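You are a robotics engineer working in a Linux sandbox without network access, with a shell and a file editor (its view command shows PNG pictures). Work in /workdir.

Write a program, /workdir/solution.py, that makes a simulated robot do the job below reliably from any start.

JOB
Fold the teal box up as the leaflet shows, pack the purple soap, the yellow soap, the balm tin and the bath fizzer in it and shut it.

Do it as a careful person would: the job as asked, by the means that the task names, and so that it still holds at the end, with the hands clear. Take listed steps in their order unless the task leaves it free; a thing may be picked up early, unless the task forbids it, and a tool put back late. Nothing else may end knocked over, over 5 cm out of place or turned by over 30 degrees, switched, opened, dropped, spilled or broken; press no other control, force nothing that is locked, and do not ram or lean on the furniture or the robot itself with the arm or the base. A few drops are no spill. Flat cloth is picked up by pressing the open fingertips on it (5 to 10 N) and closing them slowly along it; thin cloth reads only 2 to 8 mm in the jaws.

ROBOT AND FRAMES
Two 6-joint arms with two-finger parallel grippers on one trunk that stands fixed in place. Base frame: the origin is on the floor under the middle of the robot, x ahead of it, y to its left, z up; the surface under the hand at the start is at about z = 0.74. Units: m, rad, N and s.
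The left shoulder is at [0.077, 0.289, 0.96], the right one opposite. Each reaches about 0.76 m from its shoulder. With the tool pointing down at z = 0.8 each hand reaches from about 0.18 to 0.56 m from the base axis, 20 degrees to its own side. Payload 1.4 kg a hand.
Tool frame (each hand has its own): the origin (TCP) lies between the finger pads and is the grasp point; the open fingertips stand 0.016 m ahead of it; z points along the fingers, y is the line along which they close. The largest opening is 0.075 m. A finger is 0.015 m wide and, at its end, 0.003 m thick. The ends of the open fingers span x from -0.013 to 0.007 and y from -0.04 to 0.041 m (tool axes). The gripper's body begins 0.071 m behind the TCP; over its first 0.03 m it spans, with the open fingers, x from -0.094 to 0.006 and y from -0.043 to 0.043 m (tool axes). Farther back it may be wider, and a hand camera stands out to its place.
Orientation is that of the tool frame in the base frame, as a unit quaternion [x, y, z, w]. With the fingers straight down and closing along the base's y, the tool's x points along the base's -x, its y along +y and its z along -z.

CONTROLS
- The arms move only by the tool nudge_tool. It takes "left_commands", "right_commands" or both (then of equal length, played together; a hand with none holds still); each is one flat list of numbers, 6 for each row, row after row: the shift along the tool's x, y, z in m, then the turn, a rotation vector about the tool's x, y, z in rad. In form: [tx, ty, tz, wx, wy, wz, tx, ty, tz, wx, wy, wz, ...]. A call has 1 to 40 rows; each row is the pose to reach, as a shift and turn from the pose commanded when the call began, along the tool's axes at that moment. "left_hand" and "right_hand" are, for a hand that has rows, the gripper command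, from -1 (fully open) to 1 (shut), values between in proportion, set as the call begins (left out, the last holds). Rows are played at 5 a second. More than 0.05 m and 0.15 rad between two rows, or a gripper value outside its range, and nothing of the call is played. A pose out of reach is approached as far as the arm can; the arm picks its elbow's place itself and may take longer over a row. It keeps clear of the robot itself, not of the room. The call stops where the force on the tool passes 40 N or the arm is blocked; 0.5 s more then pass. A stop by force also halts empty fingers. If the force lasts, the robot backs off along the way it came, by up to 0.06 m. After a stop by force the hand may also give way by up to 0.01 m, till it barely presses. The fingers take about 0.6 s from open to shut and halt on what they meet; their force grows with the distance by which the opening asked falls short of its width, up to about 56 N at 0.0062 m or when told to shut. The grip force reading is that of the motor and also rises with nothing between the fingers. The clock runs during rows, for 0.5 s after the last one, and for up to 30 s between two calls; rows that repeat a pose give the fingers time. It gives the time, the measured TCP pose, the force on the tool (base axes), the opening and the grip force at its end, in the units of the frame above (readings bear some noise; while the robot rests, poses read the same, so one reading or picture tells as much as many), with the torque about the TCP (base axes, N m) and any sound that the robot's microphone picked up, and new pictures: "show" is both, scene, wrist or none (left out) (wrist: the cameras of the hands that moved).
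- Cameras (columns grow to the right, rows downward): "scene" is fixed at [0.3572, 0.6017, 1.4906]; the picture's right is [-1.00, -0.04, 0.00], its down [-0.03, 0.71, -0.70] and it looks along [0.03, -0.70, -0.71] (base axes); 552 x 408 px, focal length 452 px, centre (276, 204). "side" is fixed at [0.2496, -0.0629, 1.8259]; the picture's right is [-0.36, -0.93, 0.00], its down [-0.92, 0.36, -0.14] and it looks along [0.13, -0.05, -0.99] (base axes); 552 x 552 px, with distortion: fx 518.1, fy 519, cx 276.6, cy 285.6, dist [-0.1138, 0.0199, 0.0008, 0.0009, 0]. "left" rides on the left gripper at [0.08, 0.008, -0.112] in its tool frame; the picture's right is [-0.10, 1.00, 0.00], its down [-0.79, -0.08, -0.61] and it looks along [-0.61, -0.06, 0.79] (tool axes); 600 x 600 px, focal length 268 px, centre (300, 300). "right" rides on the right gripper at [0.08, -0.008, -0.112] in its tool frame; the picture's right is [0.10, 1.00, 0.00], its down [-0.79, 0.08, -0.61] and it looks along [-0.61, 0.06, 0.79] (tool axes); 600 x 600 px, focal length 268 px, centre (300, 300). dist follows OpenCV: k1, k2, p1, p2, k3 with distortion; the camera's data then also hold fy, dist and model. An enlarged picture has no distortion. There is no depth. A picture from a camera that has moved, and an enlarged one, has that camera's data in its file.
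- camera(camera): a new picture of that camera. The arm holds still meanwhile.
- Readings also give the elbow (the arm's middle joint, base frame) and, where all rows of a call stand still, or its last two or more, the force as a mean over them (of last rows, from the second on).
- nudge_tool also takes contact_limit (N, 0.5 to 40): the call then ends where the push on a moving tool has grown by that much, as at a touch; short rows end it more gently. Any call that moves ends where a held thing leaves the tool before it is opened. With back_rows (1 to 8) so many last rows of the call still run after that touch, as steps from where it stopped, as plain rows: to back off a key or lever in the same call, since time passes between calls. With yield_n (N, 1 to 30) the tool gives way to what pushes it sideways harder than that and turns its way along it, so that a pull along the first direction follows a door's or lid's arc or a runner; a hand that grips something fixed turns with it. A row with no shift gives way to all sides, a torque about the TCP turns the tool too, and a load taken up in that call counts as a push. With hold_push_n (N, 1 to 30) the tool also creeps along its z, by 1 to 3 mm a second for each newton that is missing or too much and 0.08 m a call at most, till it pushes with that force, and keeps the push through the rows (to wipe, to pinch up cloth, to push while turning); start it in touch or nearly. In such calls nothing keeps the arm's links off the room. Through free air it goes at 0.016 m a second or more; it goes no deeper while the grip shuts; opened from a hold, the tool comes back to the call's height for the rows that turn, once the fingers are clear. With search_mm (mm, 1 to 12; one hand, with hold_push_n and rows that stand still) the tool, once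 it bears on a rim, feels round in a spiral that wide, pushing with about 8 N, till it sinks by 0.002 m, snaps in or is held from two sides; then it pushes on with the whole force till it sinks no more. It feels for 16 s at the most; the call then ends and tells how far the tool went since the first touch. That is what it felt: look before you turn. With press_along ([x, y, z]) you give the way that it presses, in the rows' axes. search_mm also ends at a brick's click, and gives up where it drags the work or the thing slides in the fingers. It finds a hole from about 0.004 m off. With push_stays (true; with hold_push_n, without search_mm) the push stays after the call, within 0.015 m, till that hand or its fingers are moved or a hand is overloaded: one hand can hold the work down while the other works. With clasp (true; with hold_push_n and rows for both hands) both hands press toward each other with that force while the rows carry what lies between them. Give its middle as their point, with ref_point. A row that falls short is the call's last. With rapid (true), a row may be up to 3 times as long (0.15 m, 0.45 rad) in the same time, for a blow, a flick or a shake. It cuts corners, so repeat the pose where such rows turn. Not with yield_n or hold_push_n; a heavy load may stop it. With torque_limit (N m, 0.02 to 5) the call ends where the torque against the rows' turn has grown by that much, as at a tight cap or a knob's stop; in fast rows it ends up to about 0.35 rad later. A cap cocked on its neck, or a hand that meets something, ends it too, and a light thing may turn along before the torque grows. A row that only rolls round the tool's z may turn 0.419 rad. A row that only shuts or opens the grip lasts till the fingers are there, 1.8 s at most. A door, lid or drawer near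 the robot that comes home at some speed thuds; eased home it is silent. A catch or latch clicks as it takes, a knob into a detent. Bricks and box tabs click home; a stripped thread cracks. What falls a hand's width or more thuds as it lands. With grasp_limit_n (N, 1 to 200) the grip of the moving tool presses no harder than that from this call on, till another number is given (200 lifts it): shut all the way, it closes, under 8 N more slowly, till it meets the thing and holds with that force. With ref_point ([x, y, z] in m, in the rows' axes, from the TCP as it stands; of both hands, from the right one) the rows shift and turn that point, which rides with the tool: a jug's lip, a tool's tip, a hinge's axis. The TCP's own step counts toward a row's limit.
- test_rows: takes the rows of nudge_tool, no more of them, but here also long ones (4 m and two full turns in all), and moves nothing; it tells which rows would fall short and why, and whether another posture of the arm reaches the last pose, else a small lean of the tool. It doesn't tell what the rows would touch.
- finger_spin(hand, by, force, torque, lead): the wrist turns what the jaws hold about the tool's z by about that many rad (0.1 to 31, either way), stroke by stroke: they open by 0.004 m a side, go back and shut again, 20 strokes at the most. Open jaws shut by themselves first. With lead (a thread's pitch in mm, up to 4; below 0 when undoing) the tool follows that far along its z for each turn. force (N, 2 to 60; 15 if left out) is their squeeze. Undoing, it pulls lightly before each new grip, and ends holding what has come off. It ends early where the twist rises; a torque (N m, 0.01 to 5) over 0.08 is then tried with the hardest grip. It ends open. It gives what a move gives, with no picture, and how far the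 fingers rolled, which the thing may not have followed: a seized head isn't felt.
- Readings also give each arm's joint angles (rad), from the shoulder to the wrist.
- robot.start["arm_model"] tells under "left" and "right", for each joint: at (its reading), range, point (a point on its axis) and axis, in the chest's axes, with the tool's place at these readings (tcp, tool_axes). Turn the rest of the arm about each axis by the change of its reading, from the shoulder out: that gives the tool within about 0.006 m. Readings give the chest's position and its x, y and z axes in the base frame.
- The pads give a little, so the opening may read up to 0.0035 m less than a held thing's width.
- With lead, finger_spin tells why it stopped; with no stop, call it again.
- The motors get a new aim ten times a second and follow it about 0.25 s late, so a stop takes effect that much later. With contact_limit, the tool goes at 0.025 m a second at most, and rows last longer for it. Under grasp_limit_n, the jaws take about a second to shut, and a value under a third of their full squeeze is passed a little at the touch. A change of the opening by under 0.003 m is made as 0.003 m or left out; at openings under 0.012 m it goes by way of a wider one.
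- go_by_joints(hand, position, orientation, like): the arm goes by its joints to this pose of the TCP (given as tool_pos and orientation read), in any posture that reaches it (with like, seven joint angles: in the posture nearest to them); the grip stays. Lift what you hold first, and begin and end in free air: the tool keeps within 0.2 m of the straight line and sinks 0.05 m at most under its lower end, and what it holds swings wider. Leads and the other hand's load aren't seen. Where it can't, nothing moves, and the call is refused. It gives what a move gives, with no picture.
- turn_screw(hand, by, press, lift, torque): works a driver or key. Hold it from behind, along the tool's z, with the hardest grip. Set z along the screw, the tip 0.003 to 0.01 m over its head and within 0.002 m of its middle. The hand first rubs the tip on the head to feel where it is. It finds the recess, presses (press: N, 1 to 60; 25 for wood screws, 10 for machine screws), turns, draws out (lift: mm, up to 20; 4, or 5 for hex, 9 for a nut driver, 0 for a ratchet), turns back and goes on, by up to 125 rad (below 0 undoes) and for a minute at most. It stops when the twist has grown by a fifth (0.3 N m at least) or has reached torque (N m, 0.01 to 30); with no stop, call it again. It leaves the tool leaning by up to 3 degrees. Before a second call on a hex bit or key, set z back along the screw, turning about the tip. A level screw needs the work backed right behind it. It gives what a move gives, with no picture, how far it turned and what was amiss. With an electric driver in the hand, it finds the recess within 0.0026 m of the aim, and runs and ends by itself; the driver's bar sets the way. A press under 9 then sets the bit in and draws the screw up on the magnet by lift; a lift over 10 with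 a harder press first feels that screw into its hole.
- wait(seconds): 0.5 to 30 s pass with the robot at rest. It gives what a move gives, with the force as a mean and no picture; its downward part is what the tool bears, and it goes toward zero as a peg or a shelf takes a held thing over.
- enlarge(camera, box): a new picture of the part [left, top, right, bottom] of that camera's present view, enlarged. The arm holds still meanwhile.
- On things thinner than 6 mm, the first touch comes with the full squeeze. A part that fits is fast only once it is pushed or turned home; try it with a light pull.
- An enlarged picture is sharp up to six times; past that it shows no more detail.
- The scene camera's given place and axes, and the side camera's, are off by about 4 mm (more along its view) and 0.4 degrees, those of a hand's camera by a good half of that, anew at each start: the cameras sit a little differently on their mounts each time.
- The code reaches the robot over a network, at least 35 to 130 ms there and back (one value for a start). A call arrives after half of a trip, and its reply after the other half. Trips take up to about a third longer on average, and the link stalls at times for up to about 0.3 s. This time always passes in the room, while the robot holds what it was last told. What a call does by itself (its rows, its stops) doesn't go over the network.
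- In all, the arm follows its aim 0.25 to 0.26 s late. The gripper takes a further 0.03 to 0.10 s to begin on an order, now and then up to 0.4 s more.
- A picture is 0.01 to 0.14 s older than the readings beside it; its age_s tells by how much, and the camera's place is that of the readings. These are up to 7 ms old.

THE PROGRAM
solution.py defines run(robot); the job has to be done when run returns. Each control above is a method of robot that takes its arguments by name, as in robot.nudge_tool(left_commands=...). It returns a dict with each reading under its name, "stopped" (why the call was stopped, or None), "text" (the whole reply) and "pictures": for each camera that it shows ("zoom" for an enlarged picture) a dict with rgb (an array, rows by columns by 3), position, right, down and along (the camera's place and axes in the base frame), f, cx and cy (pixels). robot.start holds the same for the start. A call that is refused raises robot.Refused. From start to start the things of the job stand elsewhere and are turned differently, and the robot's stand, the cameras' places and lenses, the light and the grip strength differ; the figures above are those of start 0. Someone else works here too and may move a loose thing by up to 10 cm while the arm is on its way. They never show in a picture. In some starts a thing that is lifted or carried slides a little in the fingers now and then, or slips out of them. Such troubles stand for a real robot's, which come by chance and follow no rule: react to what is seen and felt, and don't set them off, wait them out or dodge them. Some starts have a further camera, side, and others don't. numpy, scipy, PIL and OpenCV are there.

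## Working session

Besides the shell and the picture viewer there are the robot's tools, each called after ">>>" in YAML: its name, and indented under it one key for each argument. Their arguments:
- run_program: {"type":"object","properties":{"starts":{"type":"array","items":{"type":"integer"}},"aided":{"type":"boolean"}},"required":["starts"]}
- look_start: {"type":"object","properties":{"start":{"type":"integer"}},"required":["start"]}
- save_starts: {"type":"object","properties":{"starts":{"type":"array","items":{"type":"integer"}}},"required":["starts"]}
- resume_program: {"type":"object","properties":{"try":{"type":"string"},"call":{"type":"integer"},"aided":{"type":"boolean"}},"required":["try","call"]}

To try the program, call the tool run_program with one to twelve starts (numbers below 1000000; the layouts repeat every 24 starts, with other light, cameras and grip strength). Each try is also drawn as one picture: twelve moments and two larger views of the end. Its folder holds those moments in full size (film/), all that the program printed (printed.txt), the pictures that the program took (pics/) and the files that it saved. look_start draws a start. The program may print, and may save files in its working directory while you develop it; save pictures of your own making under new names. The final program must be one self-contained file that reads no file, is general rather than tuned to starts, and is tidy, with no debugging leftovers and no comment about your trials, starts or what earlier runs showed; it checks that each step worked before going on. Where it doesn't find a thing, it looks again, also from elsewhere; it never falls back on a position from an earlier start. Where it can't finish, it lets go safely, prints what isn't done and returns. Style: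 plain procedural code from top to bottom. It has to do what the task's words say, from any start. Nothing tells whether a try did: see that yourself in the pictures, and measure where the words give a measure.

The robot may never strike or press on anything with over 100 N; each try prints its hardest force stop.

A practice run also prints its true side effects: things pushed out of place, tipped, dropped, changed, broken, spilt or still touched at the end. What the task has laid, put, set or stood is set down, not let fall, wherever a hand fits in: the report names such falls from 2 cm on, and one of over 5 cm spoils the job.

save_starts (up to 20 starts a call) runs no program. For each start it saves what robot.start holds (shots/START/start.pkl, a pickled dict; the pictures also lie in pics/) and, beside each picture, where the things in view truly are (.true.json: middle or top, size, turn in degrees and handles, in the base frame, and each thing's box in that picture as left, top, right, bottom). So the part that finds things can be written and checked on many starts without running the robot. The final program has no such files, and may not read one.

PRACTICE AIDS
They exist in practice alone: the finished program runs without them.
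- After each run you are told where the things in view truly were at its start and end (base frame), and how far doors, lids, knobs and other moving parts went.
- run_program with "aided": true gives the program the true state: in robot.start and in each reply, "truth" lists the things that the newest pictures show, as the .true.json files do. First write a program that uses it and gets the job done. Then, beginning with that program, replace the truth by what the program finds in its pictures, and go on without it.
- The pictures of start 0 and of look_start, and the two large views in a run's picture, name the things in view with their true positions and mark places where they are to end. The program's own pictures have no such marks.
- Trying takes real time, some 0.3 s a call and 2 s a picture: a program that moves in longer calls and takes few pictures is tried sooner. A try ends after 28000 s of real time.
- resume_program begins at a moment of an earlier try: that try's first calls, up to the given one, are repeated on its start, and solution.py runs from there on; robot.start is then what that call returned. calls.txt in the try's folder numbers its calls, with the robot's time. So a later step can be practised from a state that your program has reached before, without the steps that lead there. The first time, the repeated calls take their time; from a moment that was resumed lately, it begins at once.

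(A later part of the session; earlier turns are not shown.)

```bash
cd /workdir && wc -l src/*.py && cat src/a_arm.py src/c_box.py
```

```text
  262 src/a_arm.py
  322 src/b_see.py
   79 src/bb_things.py
  206 src/c_box.py
  253 src/d_fold.py
  144 src/e_carry.py
  130 src/f_lid.py
   34 src/g_run.py
 1430 total
"""Fold the teal mailer box as its leaflet shows, pack the four things in it and shut it."""
from types import SimpleNamespace

import cv2
import numpy as np
from scipy.spatial.transform import Rotation

S = SimpleNamespace()  # what is known of the robot, the box and the things to pack
HANDS = ('left', 'right')
SIGN = {'left': 1, 'right': -1}
OTHER = {'left': 'right', 'right': 'left'}
TABLE = 0.74


class Failed(Exception):
    """A step could not be done."""


# ---------------------------------------------------------------- poses

def pose(R, p):
    M = np.eye(4)
    M[:3, :3], M[:3, 3] = R, p
    return M


def turn(v):
    return Rotation.from_rotvec(v).as_matrix()


def rotvec(R):
    return Rotation.from_matrix(R).as_rotvec()


def Rx(deg):
    return turn([np.radians(deg), 0, 0])


def Ry(deg):
    return turn([0, np.radians(deg), 0])


def Rz(deg):
    return turn([0, 0, np.radians(deg)])


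def apply(M, p):
    return np.asarray(p, float) @ M[:3, :3].T + M[:3, 3]


def between(A, B, t):
    R = A[:3, :3] @ turn(t * rotvec(A[:3, :3].T @ B[:3, :3]))
    return pose(R, A[:3, 3] + t * (B[:3, 3] - A[:3, 3]))


def shifted(M, d):
    return pose(M[:3, :3], M[:3, 3] + d)


def cos_sin(deg):
    return np.cos(np.radians(deg)), np.sin(np.radians(deg))


def polar(radius, deg):
    return radius * np.array(cos_sin(deg))


DOWN = np.diag([-1.0, 1.0, -1.0])
TIP = np.array([0.0, 0.0, 0.016])  # between the fingertips, in the tool frame


# ---------------------------------------------------------------- arms

UPPER, FORE, BEND, WRIST = 0.264, 0.25224, 0.24017, 0.074
FLANGE = np.array([0.044, 0.0, 0.1663])
JOINT_LOW = np.array([-2.57, -1.52, BEND + 0.15, -1.52, 0.05, -2.045])
JOINT_HIGH = np.array([3.0, 2.04, 3.04, 1.52, 3.09, 2.045])
STIFFNESS = np.array([75.0, 75.0, 75.0, 11.0, 11.0, 10.0])  # N m / rad
DRAG = np.radians([0.33, 0.70, 0.62, 0.45, 0.38, 0.52])  # how far friction leaves a joint behind its aim
PLAY = np.radians([0.18, 0.05, 0.0, 0.08, 0.08, 0.09])  # how far a link stays behind its motor


def fk(h, q):
    s = SIGN[h]
    A = turn([0, 0, -s * q[0]])
    angles = np.array([q[1], q[1] + q[2] - BEND, q[1] + q[2] + q[3]])
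    links = np.array([UPPER, FORE, WRIST])
    R = A @ turn([0, angles[2], 0]) @ turn([-s * (q[4] - np.pi / 2), 0, 0]) @ turn([0, 0, -s * q[5]])
    return pose(R, A @ [0.02 + links @ np.sin(angles), 0, links @ np.cos(angles)] + [0.06, 0.3 * s, 0.96] + R @ FLANGE)


def ik(h, M):
    s = SIGN[h]
    p = apply(M, -FLANGE) - [0.06, 0.3 * s, 0.96]
    yaw = np.arctan2(p[1], p[0])
    R = turn([0, 0, -yaw]) @ M[:3, :3]
    pitch = np.arctan2(R[0, 2], R[2, 2]) % (2 * np.pi)
    lean = np.arcsin(np.clip(R[1, 2], -1, 1))
    u, w = np.hypot(p[0], p[1]) - 0.02 - WRIST * np.sin(pitch), p[2] - WRIST * np.cos(pitch)
    elbow = np.arccos(np.clip((u * u + w * w - UPPER ** 2 - FORE ** 2) / (2 * UPPER * FORE), -1, 1))
    shoulder = np.arctan2(u, w) - np.arctan2(FORE * np.sin(elbow), UPPER + FORE * np.cos(elbow))
    x = (turn([0, pitch, 0]) @ turn([-lean, 0, 0])).T @ R[:, 0]
    return np.array([-s * yaw, shoulder, elbow + BEND, pitch - shoulder - elbow - BEND,
                     np.pi / 2 + s * lean, -s * np.arctan2(x[1], x[0])])


def reach_margin(h, M):
    """Degrees left to the nearest joint limit or to the stretched arm."""
    q = ik(h, M)
    return np.degrees(min((q - JOINT_LOW).min(), (JOINT_HIGH - q).min()))


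def jacobian(h, q, point):
    here = apply(fk(h, q), point)
    return np.array([(apply(fk(h, q + d), point) - here) / 1e-5 for d in 1e-5 * np.eye(6)]).T


def reading(h):
    return pose(Rotation.from_quat(S.reply[h + '_orientation']).as_matrix(), S.reply[h + '_tool_pos'])


def link_joints(h):
    return ik(h, reading(h)) - PLAY * S.way[h]


def true_pose(h, q, calibration):
    return shifted(fk(h, q + calibration[:6]), calibration[6:9])


def where(h):
    return true_pose(h, link_joints(h), S.calibration[h])


def joints_for(h, M):
    return ik(h, shifted(M, -S.calibration[h][6:9])) - S.calibration[h][:6]


def aimed(h):
    return true_pose(h, S.aim[h], S.calibration[h])


def pressing(h, M, force, point=TIP):
    """The pose to aim at so that the soft arm, held up at M, presses with this force."""
    q = ik(h, M)
    return fk(h, q + jacobian(h, q, point).T @ np.asarray(force, float) / STIFFNESS)


def felt(h, point=TIP):
    """The force that the hand exerts, from how far the joints are from their aim."""
    q = link_joints(h)
    weight = 1 / np.array([0.5, 1, 1, 0.12, 0.12, 0.1])
    torque = STIFFNESS * (S.aim[h] - q)
    return np.linalg.lstsq(jacobian(h, q, point).T * weight[:, None], torque * weight, rcond=None)[0]


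def take_stock(h):
    """Take the arm's commanded pose to be the measured one."""
    S.command[h] = reading(h)
    S.aim[h] = ik(h, S.command[h])
    S.way[h] = np.zeros(6)


def begin(robot):
    S.robot, S.reply, S.clicks, S.things = robot, robot.start, 0, {}
    S.command, S.aim, S.way, S.adrift = {}, {}, {}, set()
    S.calibration = {h: np.zeros(15) for h in HANDS}
    for h in HANDS:
        take_stock(h)


def order(control, **arguments):
    """Call one of the robot's controls, keep its readings and count the clicks that it heard."""
    try:
        S.reply = control(**arguments)
    except S.robot.Refused as refusal:
        raise Failed(f'a move was refused: {refusal}') from None
    S.clicks += S.reply['text'].count('click')


def row_count(A, B, step):
    d = np.linalg.inv(A) @ B
    return max(1, int(np.ceil(max(np.linalg.norm(d[:3, 3]), 0.33 * np.linalg.norm(rotvec(d[:3, :3]))) / step - 1e-6)))


def play_rows(rows, gap, options):
    """Play rows of joint angles, leading each joint by its friction."""
    commands = [{h: S.command[h] for h in rows}]
    for row in zip(*rows.values()):
        last, goal = commands[-1], {}
        for h, q in zip(rows, row):
            S.way[h] = np.clip(S.way[h] + np.clip(3 * (q - S.aim[h]) / DRAG, -1, 1), -1, 1)
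            S.aim[h] = q
            goal[h] = fk(h, np.clip(q + S.way[h] * (DRAG + PLAY), JOINT_LOW, JOINT_HIGH))
        count = max(row_count(last[h], goal[h], 0.047) for h in rows)
        commands += [{h: between(last[h], goal[h], (i + 1) / count) for h in rows} for i in range(count)]
    for first in range(1, len(commands), 40):
        call = {h + '_hand': float(np.clip(1 - 2 * gap[h] / 0.075, -1, 1)) for h in gap}
        for h in rows:
            steps = [np.linalg.inv(S.command[h]) @ row[h] for row in commands[first:first + 40]]
            call[h + '_commands'] = [float(x) for M in steps for x in (*M[:3, 3], *rotvec(M[:3, :3]))]
        order(S.robot.nudge_tool, **call, **options)
        S.command.update(commands[first:first + 40][-1])
        if S.reply['stopped'] or 'out of reach' in S.reply['text']:
            for h in rows:
                take_stock(h)
                S.adrift.add(h)
            raise Failed('a move was cut short')


def move(paths, gap=None, step=0.033, by_joints=False, linger=0, **options):
    """Take the hands through their poses together, at `step` metres a row; `gap` sets the jaws."""
    gap = gap or {}
    paths = {h: p if isinstance(p, list) else [p] for h, p in paths.items()}
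    paths.update({h: [aimed(h)] for h in gap if h not in paths})
    rows = {h: [] for h in paths}
    last = {h: aimed(h) for h in paths}
    for i in range(max(len(p) for p in paths.values())):
        goal = {h: p[min(i, len(p) - 1)] for h, p in paths.items()}
        count = max(row_count(last[h], goal[h], step) for h in paths)
        for h in paths:
            a, b = joints_for(h, last[h]), joints_for(h, goal[h])
            for t in np.arange(1, count + 1) / count:
                rows[h].append(a + t * (b - a) if by_joints else joints_for(h, between(last[h], goal[h], t)))
        last = goal
    play_rows({h: r + r[-1:] * linger for h, r in rows.items()}, gap, options)


def settle(goals, within=0.0015):
    """Bring hands that are in free air right to their poses."""
    for _ in range(2):
        off = [h for h, M in goals.items() if np.linalg.norm(apply(where(h), TIP) - apply(M, TIP)) > within]
        if not off:
            return
        rows = {}
        for h in off:
            error = joints_for(h, goals[h]) - link_joints(h)
            rows[h] = [S.aim[h] + np.where(error * S.way[h] > 0, error, 0.5 * error)] * 2
        play_rows(rows, {}, {})


def push_along(h, path, most, step=0.012):
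    """Take a hand through its poses one by one, each time leading it by the resistance that it feels."""
    for M in path:
        force = felt(h)
        move({h: pressing(h, M, force * min(1, most / (np.linalg.norm(force) + 1e-6)))}, step=step)


def regain(h):
    """After a move was cut short, give the hand a commanded pose that is known again."""
    M = fk(h, S.aim[h])
    order(S.robot.go_by_joints, hand=h, position=M[:3, 3].tolist(),
          orientation=Rotation.from_matrix(M[:3, :3]).as_quat().tolist())
    S.command[h], S.way[h] = M, np.zeros(6)
    S.adrift.discard(h)


def pause(seconds):
    order(S.robot.wait, seconds=seconds)


def jaws(h):
    return S.reply[h + '_grip_width']


# ---------------------------------------------------------------- looking round and backing off

OPEN, SHUT = 0.075, 0.0


def own_side(h, M):
    """A pose given for the left hand, mirrored if the hand is the right one."""
    flip = np.diag([1.0, SIGN[h], 1.0, 1.0])
    return flip @ M @ flip


def home(h):
    return own_side(h, pose(DOWN, [0.30, 0.14, 0.95]))


def aside(h):
    return own_side(h, pose(DOWN, [0.30, 0.25, 0.95]))


def go_home(hands=HANDS):
    move({h: home(h) for h in hands}, {h: OPEN for h in hands}, by_joints=True, grasp_limit_n=200)
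    for h in S.adrift & set(hands):
        regain(h)


def rise(hands, height):
    """Lift the fingertips straight up to a height above the table."""
    move({h: shifted(aimed(h), [0, 0, max(0.0, TABLE + height - apply(aimed(h), TIP)[2])]) for h in hands})


def back_off():
    """Let go of whatever is held and take both hands up and home."""
    for _ in range(3):
        try:
            move({}, {h: min(OPEN, jaws(h) + 0.014) for h in HANDS}, linger=2, grasp_limit_n=200)
            rise(HANDS, 0.1)
            return go_home()
        except Failed:
            pass


def persist(step, *args, tries=4):
    """Do a step; where it fails, back off and try again."""
    for left in range(tries - 1, -1, -1):
        try:
            return step(*args)
        except Failed as failure:
            LOG('!!FAILED', step.__name__, [a for a in args if isinstance(a, str)], failure)
            if not left:
                raise
            back_off()


def views_from(R, place):
    """Pictures from both hands, the left one at this pose and the right one opposite."""
    move({h: own_side(h, pose(R, place)) for h in HANDS}, {h: OPEN for h in HANDS}, by_joints=True, linger=1)
    return take_views()


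def find_blank():
    """Look at the flat box in postures like those of the work, calibrate on it and note the things in view."""
    S.balance = {}
    views = [view for R, place in (
        (DOWN, (0.30, 0.14, 0.95)), (DOWN, (0.27, 0.13, 0.86)), (DOWN, (0.42, 0.13, 0.86)),
        (Rz(-90) @ DOWN, (0.38, 0.16, 0.86)), (Rx(-40) @ Rz(-90) @ DOWN, (0.40, 0.15, 0.86)),
        (Rx(-45) @ DOWN, (0.36, 0.15, 0.84)), (Ry(-30) @ DOWN, (0.38, 0.13, 0.93)),
        (Rz(25) @ DOWN, (0.31, 0.14, 0.88))) for view in views_from(R, place)]
    if not calibrate(views):
        raise Failed('the flat box was not found')
    S.things = spot_things(views)


def find_box(*hinges):
    """Measure the box and these hinges from above, and from elsewhere if it isn't seen there."""
    for R, place in ((DOWN, (0.30, 0.14, 0.95)), (Rz(-50) @ DOWN, (0.33, 0.22, 0.95)),
                     (Ry(-25) @ DOWN, (0.34, 0.18, 0.97))):
        if locate(views_from(R, place), hinges):
            LOG('found', S.place, {k: round(S.folds[k]) for k in hinges})
            return
    raise Failed('the box was not found')


def look(h, *hinges):
    """Measure the box from where a hand hovers, and make sure that it still lies where the hand expects it."""
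    place = S.place
    if not locate(take_views([h]), hinges):
        raise Failed('the box was lost from sight')
    if np.linalg.norm((S.place - place) * [1, 1, 0.15]) > 0.025:
        raise Failed('the box has been moved')


# ---------------------------------------------------------------- hands on the box

def spot(x, y, R):
    """A place on the flat card for the shut fingertips, with the hand's orientation, in the box frame."""
    return pose(R, [x, y, HALF + 0.0015] - R @ TIP)


def pin(h, place, height=0.0, force=0.0):
    """The aim for a hand above such a place, or pressing on it."""
    return pressing(h, shifted(box_frame() @ place, [0, 0, height]), [0, 0, -force])


def hinge(name, along=0.0):
    """A crease's frame: x along it, y toward the flat flap's edge, z out of the inner face of its parent."""
    p = PANELS[name]
    axes = np.c_[p.axis, np.cross([0, 0, 1], p.axis), [0, 0, 1]]
    return panel_poses(S.place, S.folds)[p.parent] @ pose(axes, p.point + along * p.axis)


def at_hinge(h, F, camera, lean, place, outward=0.0, force=(0, 0)):
    """The aim for a hand that closes across the crease F, leans outward and has its camera toward `camera` degrees.

    The point this far outward from between the fingertips is put at `place`, (y, z) in F, and presses with `force`."""
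    flip = 1 if F[:2, 0] @ cos_sin(camera) < 0 else -1
    R = Rx(-lean) @ Rz(90 - 90 * flip) @ DOWN
    point = TIP + [0, flip * outward, 0]
    return pressing(h, F @ pose(R, [0, *place] - R @ point), F[:3, :3] @ [0, *force], point)


def in_hinge(h, F, outward=0.0):
    """Where the point this far outward from between the fingertips is, as (y, z) in F."""
    M = np.linalg.inv(F) @ where(h)
    return apply(M, TIP + [0, np.sign(M[1, 1]) * outward, 0])[1:]


def on_wall(h, name, along, camera, lean):
    """The fingers round a flap that stands up."""
    return at_hinge(h, hinge(name, along), camera, lean, polar(0.019, S.folds[name]))


def grip_wall(h, M, force):
    """Come down to this pose round a flap and grip it."""
    move({h: shifted(M, [0, 0, 0.06])}, {h: 0.034}, by_joints=True)
    move({h: M}, step=0.02)
    move({}, {h: SHUT}, linger=4, grasp_limit_n=force)
    LOG('gripped', jaws(h))
    if not 0.001 < jaws(h) < 0.014:
        raise Failed('the card is not between the fingers')


def let_go(h):
    move({}, {h: 0.034}, linger=1, grasp_limit_n=200)
    rise([h], 0.085)


# ---------------------------------------------------------------- placing the box

FLAT_PLACE = np.array([0.41, 0.06, 0.0])  # the front toward the robot
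TURNED_PLACE = np.array([0.375, -0.055, np.pi / 2])  # the front to the right, the lid to the left
TURNED = Rz(-90)  # from the base's axes to those of the turned box
CAMERA, BODY = np.array([0.1, 0.0, -0.112]), np.array([-0.094, 0.0, -0.09])  # the hand's outermost points


def slide_blank(goal):
    """Press on the flat blank with both hands and slide it."""
    start = S.place
    spots = {h: [0.04, 0, HALF + 0.001] + turn([0, 0, -start[2] / 2]) @ [0, 0.085 * SIGN[h], 0] for h in HANDS}

    def on_blank(h, place, height, force=0, drag=0):
        R = own_side(h, pose(Rx(-15) @ Rz(-30) @ DOWN, 0))[:3, :3]
        tip = apply(box_frame(place), spots[h] + [0, 0, height])
        return pressing(h, pose(R, tip - R @ TIP), drag * np.clip(felt(h), -4, 4) * [1, 1, 0] - [0, 0, force])

    move({h: on_blank(h, start, 0.06) for h in HANDS}, {h: SHUT for h in HANDS}, by_joints=True)
    move({h: [on_blank(h, start, 0.01), on_blank(h, start, 0), on_blank(h, start, 0, 5)] for h in HANDS}, step=0.012)
    for t in (0.15, 0.35, 0.55, 0.78, 1, 1):
        move({h: on_blank(h, start + (goal - start) * [t * t, t, t], 0, 5, 1) for h in HANDS}, step=0.012)
    move({h: [on_blank(h, goal, 0.002), on_blank(h, goal, 0.06)] for h in HANDS})
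    S.place = goal


def drag_box(goal, walls):
    """Take the box by the handiest of these walls and drag it."""
    shifts = [box_frame(S.place + t * (goal - S.place)) @ np.linalg.inv(box_frame()) for t in np.linspace(0, 1, 7)]

    def ease(h, M):
        return min(reach_margin(h, M), reach_margin(h, shifted(M, [0, 0, 0.06])), 60 + 500 * SIGN[h] * M[1, 3],
                   1000 * (apply(M, [CAMERA, BODY])[:, 0].min() - 0.17))

    grips = [(h, on_wall(h, name, 0, np.degrees(S.place[2]) + camera, lean)) for h in HANDS for name in walls
             for camera in ((90, 270) if name == 'front' else (0, 180)) for lean in (0, -8)]
    h, grip = max(grips, key=lambda g: min(ease(g[0], T @ g[1]) for T in shifts))
    LOG('drag', h, grip[:3, 3], min(ease(h, T @ grip) for T in shifts))
    move({OTHER[h]: aside(OTHER[h])}, by_joints=True)
    grip_wall(h, grip, 15)
    move({h: [T @ grip for T in shifts]}, step=0.02, linger=1)
    push_along(h, [shifts[-1] @ grip], 2)
    S.place = goal
    let_go(h)


def place_box(goal, slack, *hinges):
    """Measure the box and these hinges; bring it to the goal if it is further off than the slack."""
    for _ in range(4):
        find_box(*hinges)
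        if np.linalg.norm((S.place - goal) * [1, 1, 0.15]) < slack:
            return
        walls = [name for name in ('left side', 'right side') if S.folds[name] > 45]
        if walls:
            drag_box(goal, ['front'] if S.folds['inner'] > 80 else walls)
        else:
            slide_blank(goal)
    raise Failed('the box could not be brought into reach')
```

```bash
cd /workdir && cat src/d_fold.py src/g_run.py dev/harness.py
```

```text
# ---------------------------------------------------------------- folding a flap

def crease(h, name, width, along, camera):
    """Break the crease of a flap that lies flat.

    One fingertip holds the card down inside the crease, the other is squeezed on the flap's edge and rolls it up."""
    def astride(gap, roll, height=0.0, force=(0, 0), share=0.0):
        span = gap + 0.004
        place = [width - 0.068, HALF + height] + share * polar(span, roll)
        return at_hinge(h, hinge(name, along), camera, -roll, place, (share - 0.5) * span, force)

    move({OTHER[h]: aside(OTHER[h]), h: pose(Rz(camera - 180) @ DOWN, home(h)[:3, 3] + [0.06, 0, -0.04])}, by_joints=True)
    move({h: astride(OPEN, -2, 0.06)}, by_joints=True)
    look(h)
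    move({h: astride(OPEN, -2, 0.008)}, step=0.02)
    settle({h: astride(OPEN, -2, 0.008)})
    move({h: [astride(OPEN, -2, 0, (0, -n), 0.5) for n in (0, 8, 22)]}, step=0.01, linger=1)
    move({h: astride(0.066, -2, 0, (0, -22), 0.5)}, {h: 0.035}, linger=4, grasp_limit_n=16)
    LOG('squeezed', name, jaws(h), in_hinge(h, hinge(name, along), jaws(h) / 2))
    for roll in np.linspace(2, 530 * width, 4):
        if jaws(h) < 0.045:
            raise Failed(f'the finger slid off the {name}')
        move({h: astride(jaws(h), roll, 0, (-2, -24))}, step=0.006)
    LOG('rolled', name, jaws(h), TRUE(h, name))
    move({h: astride(0.064, 10, 0, (0, -8))}, step=0.012)
    move({h: astride(0.07, 2, 0.002)}, {h: OPEN}, step=0.012, grasp_limit_n=200)
    move({h: astride(OPEN, -2, 0.06)})
    S.folds[name] = 15
    look(h, name)
    LOG('creased', name, S.folds[name], TRUE(h, name))
    if S.folds[name] < 7:
        raise Failed(f'the {name} could not be creased')


def fold_over(h, name, width, along, camera, hold, far, seconds):
    """Take a creased flap up by its edge, fold it to `far` degrees and keep it there; it springs back to over half."""
    g, F, low, gap = OTHER[h], hinge(name, along), 0.62 * width, 0.026

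    def finger(y, z, force=(0, 0)):
        return at_hinge(h, F, camera, 14, (y, z), gap / 2, force)

    def on_edge(angle):
        return finger(*polar(width, angle) - [0, 0.008])

    def on_face(angle):
        return finger(*polar(low, angle) + polar(HALF, angle - 90))

    move({h: finger(width + 0.01, 0.06), g: pin(g, hold, 0.07)}, {h: gap, g: SHUT}, by_joints=True)
    move({h: [finger(width + 0.01, 0.012), finger(width + 0.008, 0)], g: [pin(g, hold, 0.012), pin(g, hold)]}, step=0.018)
    move({h: finger(width, -0.0005), g: pin(g, hold, 0, 26)}, step=0.012)
    move({h: [finger(width - 0.002, 0, (-2, 0)), finger(width - 0.005, 0.006, (-4, 1))]}, step=0.01)
    push_along(h, [on_edge(a) for a in (42, 56, 70, 84)], 13)
    push_along(h, [on_face(a) for a in np.linspace(100, far, 1 + int(np.ceil((far - 100) / 16)))], 13)
    LOG('far', TRUE(h, name), in_hinge(h, F, 0.013), felt(h).round(1), felt(g).round(1))
    pause(seconds)
    S.folds[name] = 0.57 * far
    clear = polar(width, S.folds[name])[0] + 0.012
    move({h: [on_face(a) for a in np.linspace(far, S.folds[name], 4)[1:]] + [finger(clear, low), finger(clear, 0.06)],
          g: [pin(g, hold, 0, 26)] * 3 + [pin(g, hold), pin(g, hold, 0.05)]}, step=0.02)
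    seen = locate(take_views(), [name])
    LOG('set', name, seen, S.folds[name], S.place, TRUE(h, name))
    if not seen:
        find_box(name)


# ---------------------------------------------------------------- the sides and their ears

def on_base(h):
    """Where a hand holds the base down, out of the other hand's way."""
    return own_side(h, spot(0, 0.058, Rx(-22) @ DOWN))


def crease_side(h):
    name = h + ' side'
    place_box(FLAT_PLACE, 0.02, name)
    if S.folds[name] < 7:
        crease('left', name, 0.043, -0.02 if h == 'left' else 0.03, 180)


def fold_side(h):
    name = h + ' side'
    place_box(FLAT_PLACE, 0.035, name)
    fold_over(h, name, 0.043, 0, 180, on_base(OTHER[h]), 140, 8)
    if S.folds[name] < 68:
        raise Failed(f'the {name} does not stay up')


def ear_pose(h, end, angle, force=0.0, clear=0.0, height=0.0):
    """The shut fingertips low against the outer face of an ear at this angle; `end` is -1 in front and 1 behind."""
    c, s = cos_sin(angle)
    out, inward = np.array([end * c, -s, 0]), np.array([-end * s, -c, 0])
    place = [end * 0.0733, 0.0925, 0.012 + height] + 0.037 * out - (HALF + 0.005 + clear) * inward
    roll = np.interp(angle, [0, 60], [-122, -135]) if end < 0 else 20
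    R = Rx(-np.interp(angle, [30, 110], [28, 14])) @ Rz(roll) @ DOWN
    B = box_frame()
    return pressing(h, B @ own_side(h, pose(R, place - R @ TIP)), B[:3, :3] @ (force * inward * [1, SIGN[h], 1]))


def fold_ears(h):
    """Push a side's ears in, far enough for them to stay across the box."""
    g, ears = OTHER[h], {1: h + ' back ear', -1: h + ' front ear'}
    place_box(FLAT_PLACE, 0.035, h + ' side', *ears.values())
    hold = on_base(g)
    move({g: pin(g, hold, 0.07)}, {g: SHUT, h: SHUT}, by_joints=True)
    move({g: [pin(g, hold, 0.015), pin(g, hold), pin(g, hold, 0, 15)]}, step=0.015)
    for end in [end for end, name in ears.items() if S.folds[name] < 72]:
        move({h: ear_pose(h, end, 0, 0, 0.02, 0.06)}, by_joints=True)
        move({h: ear_pose(h, end, 0, 0, 0.02)}, step=0.02)
        move({h: [ear_pose(h, end, angle, np.interp(angle, [0, 25, 55], [1, 2.5, 1]))
                  for angle in (0, 12, 25, 40, 55, 70, 85, 100, 115, 130 if end > 0 else 145)]}, step=0.016)
        pause(4)
        move({h: [ear_pose(h, end, angle, 0, 0.003) for angle in (115, 95, 75)]
              + [ear_pose(h, end, 65, 0, 0.008, 0.06)]}, step=0.02)
        S.folds[ears[end]] = 85
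    move({g: [pin(g, hold), pin(g, hold, 0.07)]}, step=0.02)
    find_box(h + ' side', *ears.values())
    ALL('ears')
    if min(S.folds[name] for name in ears.values()) < 65:
        raise Failed(f'the {h} ears do not stay in')


# ---------------------------------------------------------------- the front wall

BEHIND_FRONT = spot(0.0315, 0.012, TURNED @ Rx(-28) @ DOWN)  # where the left hand holds the base of the turned box


def front(lean, place, outward=0.0, force=(0, 0)):
    """The right hand's aim at the front crease of the turned box."""
    return at_hinge('right', hinge('front'), 180, lean, place, outward, force)


def crease_front():
    """Hold the front wall down and tip the box up over it until the crease between them gives."""
    place_box(TURNED_PLACE, 0.013, 'left side', 'right side', 'front')
    if S.folds['front'] > 7:
        return
    F, hold = hinge('front'), spot(-0.0915, 0.008, TURNED @ Rx(30) @ DOWN)
    move({'right': pin('right', hold, 0.07)}, {'right': SHUT}, by_joints=True)
    grip_wall('left', on_wall('left', 'left side', 0.04, 90, 90 - S.folds['left side']), 14)
    move({'right': [pin('right', hold, 0.012), pin('right', hold), pin('right', hold, 0, 18)]}, step=0.015)
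    grip = aimed('left')

    def tipped(angle, force=0):
        G = F @ pose(Rx(-angle), 0) @ np.linalg.inv(F)
        upright = pose(Ry(0.85 * angle * np.sign(F[:3, 0] @ grip[:3, 1])), 0)
        return pressing('left', G @ grip @ upright, force * G[:3, 2])

    move({'left': [tipped(a, n) for a, n in ((10, 1.5), (20, 3), (28, 3.5), (36, 3))]}, step=0.012)
    pause(2)
    LOG('tipped', TRUE('right', 'front wall'))
    move({'left': [tipped(a) for a in (30, 20, 12)]}, step=0.015)
    move({'left': [tipped(a) for a in (9, 6, 3, 0)],
          'right': [pin('right', hold, 0, 3)] + [pin('right', hold, z) for z in (0.004, 0.01, 0.07)]}, step=0.015)
    let_go('left')
    S.folds['front'] = 10
    find_box('front')
    if S.folds['front'] < 6:
        raise Failed('the front wall could not be creased')


def crease_top():
    """Lift the front flap, grip it down to the wall's top and bend it there."""
    place_box(TURNED_PLACE, 0.025, 'front', 'top')
    if S.folds['top'] > 14:
        return
    gap, top = 0.04, polar(0.044, 55)
    move({'right': front(35, (0.106, 0.05), gap / 2), 'left': pin('left', BEHIND_FRONT, 0.07)},
         {'right': gap, 'left': SHUT}, by_joints=True)
    move({'right': [front(35, (0.104, 0.012), gap / 2), front(35, (0.102, 0.001), gap / 2)],
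          'left': [pin('left', BEHIND_FRONT, 0.012), pin('left', BEHIND_FRONT)]}, step=0.018)
    move({'right': front(35, (0.084, 0.001), gap / 2, (-1, 0)), 'left': pin('left', BEHIND_FRONT, 0, 18)}, step=0.012)
    move({'right': [front(35, polar(r, a), gap / 2, polar(2, a + 90)) for r, a in ((0.072, 10), (0.058, 28), (0.046, 48))]},
         step=0.014)
    move({'right': front(35, top, force=polar(2, 145))}, {'right': 0.016}, step=0.008)
    move({}, {'right': SHUT}, linger=3, grasp_limit_n=50)
    LOG('gripped', jaws('right'), TRUE('right', *FRONT), in_hinge('right', hinge('front')))
    if jaws('right') < 0.001:
        raise Failed('the front flap is not between the fingers')
    move({'right': [front(lean, top, force=polar(n, 145)) for lean, n in ((22, -1), (10, -3), (0, -4), (-8, -3))]},
         step=0.014, linger=2)
    LOG('bent', TRUE('right', *FRONT))
    move({'right': front(10, top)}, step=0.025)
    move({'right': front(20, top)}, {'right': 0.05}, linger=1, grasp_limit_n=200)
    move({'right': front(30, polar(0.105, 50)), 'left': [pin('left', BEHIND_FRONT), pin('left', BEHIND_FRONT, 0.07)]},
         step=0.025)
    S.folds.update(front=25, top=21)
    find_box('front', 'top')
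    ALL('top')
    if S.folds['front'] + S.folds['top'] < 30:
        raise Failed('the top of the front wall could not be creased')


def lock_front():
    """Push the front wall up and its flap over the ears, press the inner wall down and pinch until it clicks."""
    def leading(gap, lean, place, force=(0, 0)):
        return front(lean, place, -gap / 2 - 0.002, force)

    def height():
        return in_hinge('right', hinge('front'), -jaws('right') / 2 - 0.002)[1]

    def bear(gap, lean, y, force):
        sideways = np.clip(hinge('front')[:3, 1] @ felt('right'), -5, 5)
        move({'right': leading(gap, lean, (y, height()), (sideways, -force))}, {'right': gap}, step=0.012)
        TELL((y, force))

    place_box(TURNED_PLACE, 0.025, 'front', 'top', 'inner')
    wide, narrow, S.clicks = 0.046, 0.036, 0
    move({'right': leading(wide, 20, (0.11, 0.09)), 'left': pin('left', BEHIND_FRONT, 0.07)},
         {'right': wide, 'left': SHUT}, by_joints=True)
    move({'right': [leading(wide, 20, (0.11, z)) for z in (0.07, 0.055, 0.045)],
          'left': [pin('left', BEHIND_FRONT, 0.012), pin('left', BEHIND_FRONT), pin('left', BEHIND_FRONT, 0, 18)]}, step=0.015)
    move({'right': [leading(wide, 20, (0.06, 0.05), (-1, 0)), leading(wide, 20, (0.025, 0.066), (-2, 0)),
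                    leading(wide, 20, (-0.005, 0.069), (-3, 0)), leading(wide, 18, (-0.022, 0.066), (-3, -2)),
                    leading(wide, 14, (-0.031, 0.056), (-1, -4))]}, step=0.012)
    TELL('over')
    for force in (12, 16, 19, 22, 24):
        bear(wide, 10, -0.035, force)
        if height() < 0.044:
            break
    for y in (-0.032, -0.029):
        bear(wide, 10, y, 4)
    for force in (8, 11, 14, 17):
        bear(narrow, 6, -0.032, force)
        if height() < 0.03:
            break
    push_along('right', [leading(narrow, 0, (-0.035, z)) for z in (0.018, 0.012, 0.007)], 12, 0.006)
    TELL('down')
    if height() > 0.02:
        raise Failed('the inner wall does not go down')
    move({'right': front(0, (-0.0035, 0.008))}, {'right': SHUT}, step=0.004, linger=4, grasp_limit_n=50)
    TELL('pinched')
    move({}, {'right': SHUT}, linger=2, grasp_limit_n=8)
    middle, low = in_hinge('right', hinge('front'))
    move({'right': [front(0, (middle, low), force=(0, -n)) for n in (8, 13, 17)]}, step=0.006, linger=1)
    TELL('seated')
    move({'right': front(0, (middle, low))}, step=0.012)
    move({}, {'right': 0.022}, linger=1, grasp_limit_n=200)
    move({'right': front(0, (middle, 0.056))}, step=0.02)
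    move({}, {'right': SHUT}, linger=2)
    settle({'right': front(0, (middle - 0.002, 0.054))})
    move({'right': [front(0, (middle - 0.002, 0.045), force=(0, -n)) for n in (0, 8, 16, 24)]}, step=0.008, linger=1)
    TELL('pressed')
    move({'right': [front(0, (middle - 0.002, 0.047)), front(0, (middle, 0.1))],
          'left': [pin('left', BEHIND_FRONT), pin('left', BEHIND_FRONT, 0.09)]}, step=0.02)
    if not S.clicks:
        S.folds.update(front=55, top=50, inner=50)
        raise Failed('the tabs did not click home')
    S.folds.update({name: 90 for h in HANDS for name in ('front', 'top', 'inner', h + ' side', h + ' front ear')})
    find_box('front')
    if S.folds['front'] < 78:
        raise Failed('the front wall does not stay up')


# ---------------------------------------------------------------- the job

def fold_tray():
    for step in (crease_side, fold_side, fold_ears):
        for h in HANDS:
            persist(step, h)
        CHECK(step.__name__)
    for step in (crease_front, crease_top, lock_front):
        persist(step)
        CHECK(step.__name__)


def clear_table():
    for name in sorted(THINGS, key=lambda n: -abs(S.things.get(n, [0, 1])[1])):
        persist(park, name, tries=8)
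    CHECK('cleared')


def pack_things():
    for name in sorted(THINGS, key=lambda n: abs(S.things[n][1])):
        persist(pack, name, tries=8)
    S.things = {}
    CHECK('packed')


def shut_lid():
    for name in LID_FLAPS:
        persist(fold_lid_flap, name)
    CHECK('flaps')
    persist(crease_lid)
    CHECK('lid')
    persist(shut_box)


import pickle, os, traceback
np.set_printoptions(precision=4, suppress=True, linewidth=200)
def LOG(*a):
    with open('log.txt','a') as f: print('%.0f'%S.reply['t'],*[round(float(x),3) if isinstance(x,(float,np.floating)) else x for x in a],file=f)
class Spy:
    def __init__(s,r,n=0): s.r=r; s.n=n; s.start=r.start; s.Refused=r.Refused; s.truth={}; s.take(r.start)
    def take(s,r):
        if 'truth' in r: s.fresh={('tuck' if 'flap' in t['name'] else t['name'].replace('teal box ','').replace('teal ','').replace('lid wing','wing')):t for t in r['truth']}; s.truth.update(s.fresh)
    def __getattr__(s,k):
        def f(**kw):
            r=getattr(s.r,k)(**kw); s.n+=1; s.take(r)
            if k in('nudge_tool','wait'):
                if r['stopped'] or 'out of reach' in r['text']:
                    LOG('!!STOP',s.n,r['stopped'],[l[-110:] for l in r['text'].split('\n') if 'reach' in l]); S.stops=getattr(S,'stops',0)+1
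                    if S.stops>getattr(S,'max_stops',8): raise RuntimeError('stops')
                for l in r['text'].split('\n'):
                    if any(w in l.lower() for w in('sound','click','thud','crack','heard')): LOG('!!',l[:150])
            return r
        return f
def TRUE(cam,*names):
    if not S.robot.truth: return None
    S.robot.camera(camera=cam); f=S.robot.fresh
    return ' '.join('%s=%s'%(''.join(w[0] for w in n.split()) if ' ' in n else n,f[n].get('now',f[n].get('centre')) if n in f else '?') for n in names)
def ALL(tag=''):
    if not S.robot.truth: return
    t={}
    for c in ('left','right','scene'): S.robot.camera(camera=c); t.update(S.robot.fresh)
    LOG(tag,' '.join('%s=%s'%(''.join(w[0] for w in n.split()) if ' ' in n else n,v['now']) for n,v in sorted(t.items()) if 'now' in v and abs(v['now'])>0.5),[t['box'][k] for k in('centre','yaw','tilt')] if 'box' in t else '')
def SNAP(tag,cams=('scene',),half=90,at=(0,0,0.04)):
    for c in cams:
        if c in HANDS: im=S.robot.camera(camera=c)['pictures'][c]['rgb']
        else:
            p=S.robot.start['pictures'].get(c) or S.fixed.get(c)
            if p is None: continue
            d=apply(box_frame(),at)-p['position']; z=d@p['along']; u,v=p['cx']+p['f']*(d@p['right'])/z,p['cy']+p['f']*(d@p['down'])/z
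            im=S.robot.enlarge(camera=c,box=[int(max(0,u-half)),int(max(0,v-half*.74)),int(min(552,u+half)),int(min(408 if c=='scene' else 552,v+half*.74))])['pictures']['zoom']['rgb']
        S.snaps=getattr(S,'snaps',0)+1
        cv2.imwrite('snap%02d_%s_%s.png'%(S.snaps,tag,c[:2]),im[...,::-1])
def CHECK(name):
    pickle.dump(({k:v for k,v in vars(S).items() if k not in('robot','reply','snaps')},S.robot.n,S.robot.truth),open('ck_'+name+'.pkl','wb')); LOG('== checkpoint',name,'call',S.robot.n)
def START(robot,ck=None):
    begin(Spy(robot)); S.fixed={c:{k:v for k,v in p.items() if k!='rgb'} for c,p in robot.start['pictures'].items()}
    if ck:
        d,n,t=pickle.load(open('/workdir/runs/'+ck+'.pkl','rb')); vars(S).update(d); S.robot.n=n; S.robot.truth={**t,**S.robot.truth}
def run(robot):
    try: main(robot)
    except Exception: LOG(traceback.format_exc()[-900:])
def ZOOM(h,tag,point,half=30):
    p=S.robot.camera(camera=h)['pictures'][h]; d=apply(reading(h),point)-p['position']; z=d@p['along']; u,v=p['cx']+p['f']*(d@p['right'])/z,p['cy']+p['f']*(d@p['down'])/z
    im=S.robot.enlarge(camera=h,box=[int(u-half),int(v-half),int(u+half),int(v+half)])['pictures']['zoom']['rgb']
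    S.snaps=getattr(S,'snaps',0)+1; cv2.imwrite('snap%02d_%s.png'%(S.snaps,tag),im[...,::-1])
_play = play_rows
def play_rows(rows, gap, options):
    for h, r in rows.items():
        q = np.array(r); over = np.maximum(JOINT_LOW - q, q - JOINT_HIGH).max(0)
        if over.max() > -0.02: LOG('!!LIMIT', h, 'joint', int(over.argmax()) + 1, round(float(np.degrees(over.max())), 1), 'call', S.robot.n + 1, traceback.extract_stack()[-3].name)
    _play(rows, gap, options)
_locate = locate
def locate(views, hinges=()):
    import copy
    before = copy.deepcopy({k: v for k, v in vars(S).items() if k not in ('robot', 'reply')})
    raw = copy.deepcopy(views)
    ok = _locate(views, hinges)
    a = agreement(views) if ok else 0
    if not ok or a < 0.975 or sum(v.matches for v in views) < 80:
        LOG('!!LOOK', ok, a, [v.matches for v in views], 'call', S.robot.n)
        if not ok: pickle.dump((before, raw, hinges), open('look%d.pkl' % S.robot.n, 'wb'))
    return ok

FRONT = ('front wall', 'wall top', 'inner wall')
LID = ('back wall', 'lid', 'tuck', 'left wing', 'right wing')
def TELL(tag):
    LOG(tag, jaws('right'), TRUE('right', *FRONT, 'left side', 'right side', 'left front ear', 'right front ear'), in_hinge('right', hinge('front'), -jaws('right') / 2 - 0.002), felt('right').round(1))
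def TELL_LID(tag):
    LOG(tag, TRUE('left', 'back wall', 'lid', 'tuck'), in_hinge('right', hinge('front'), 0.017), felt('right').round(1))
```

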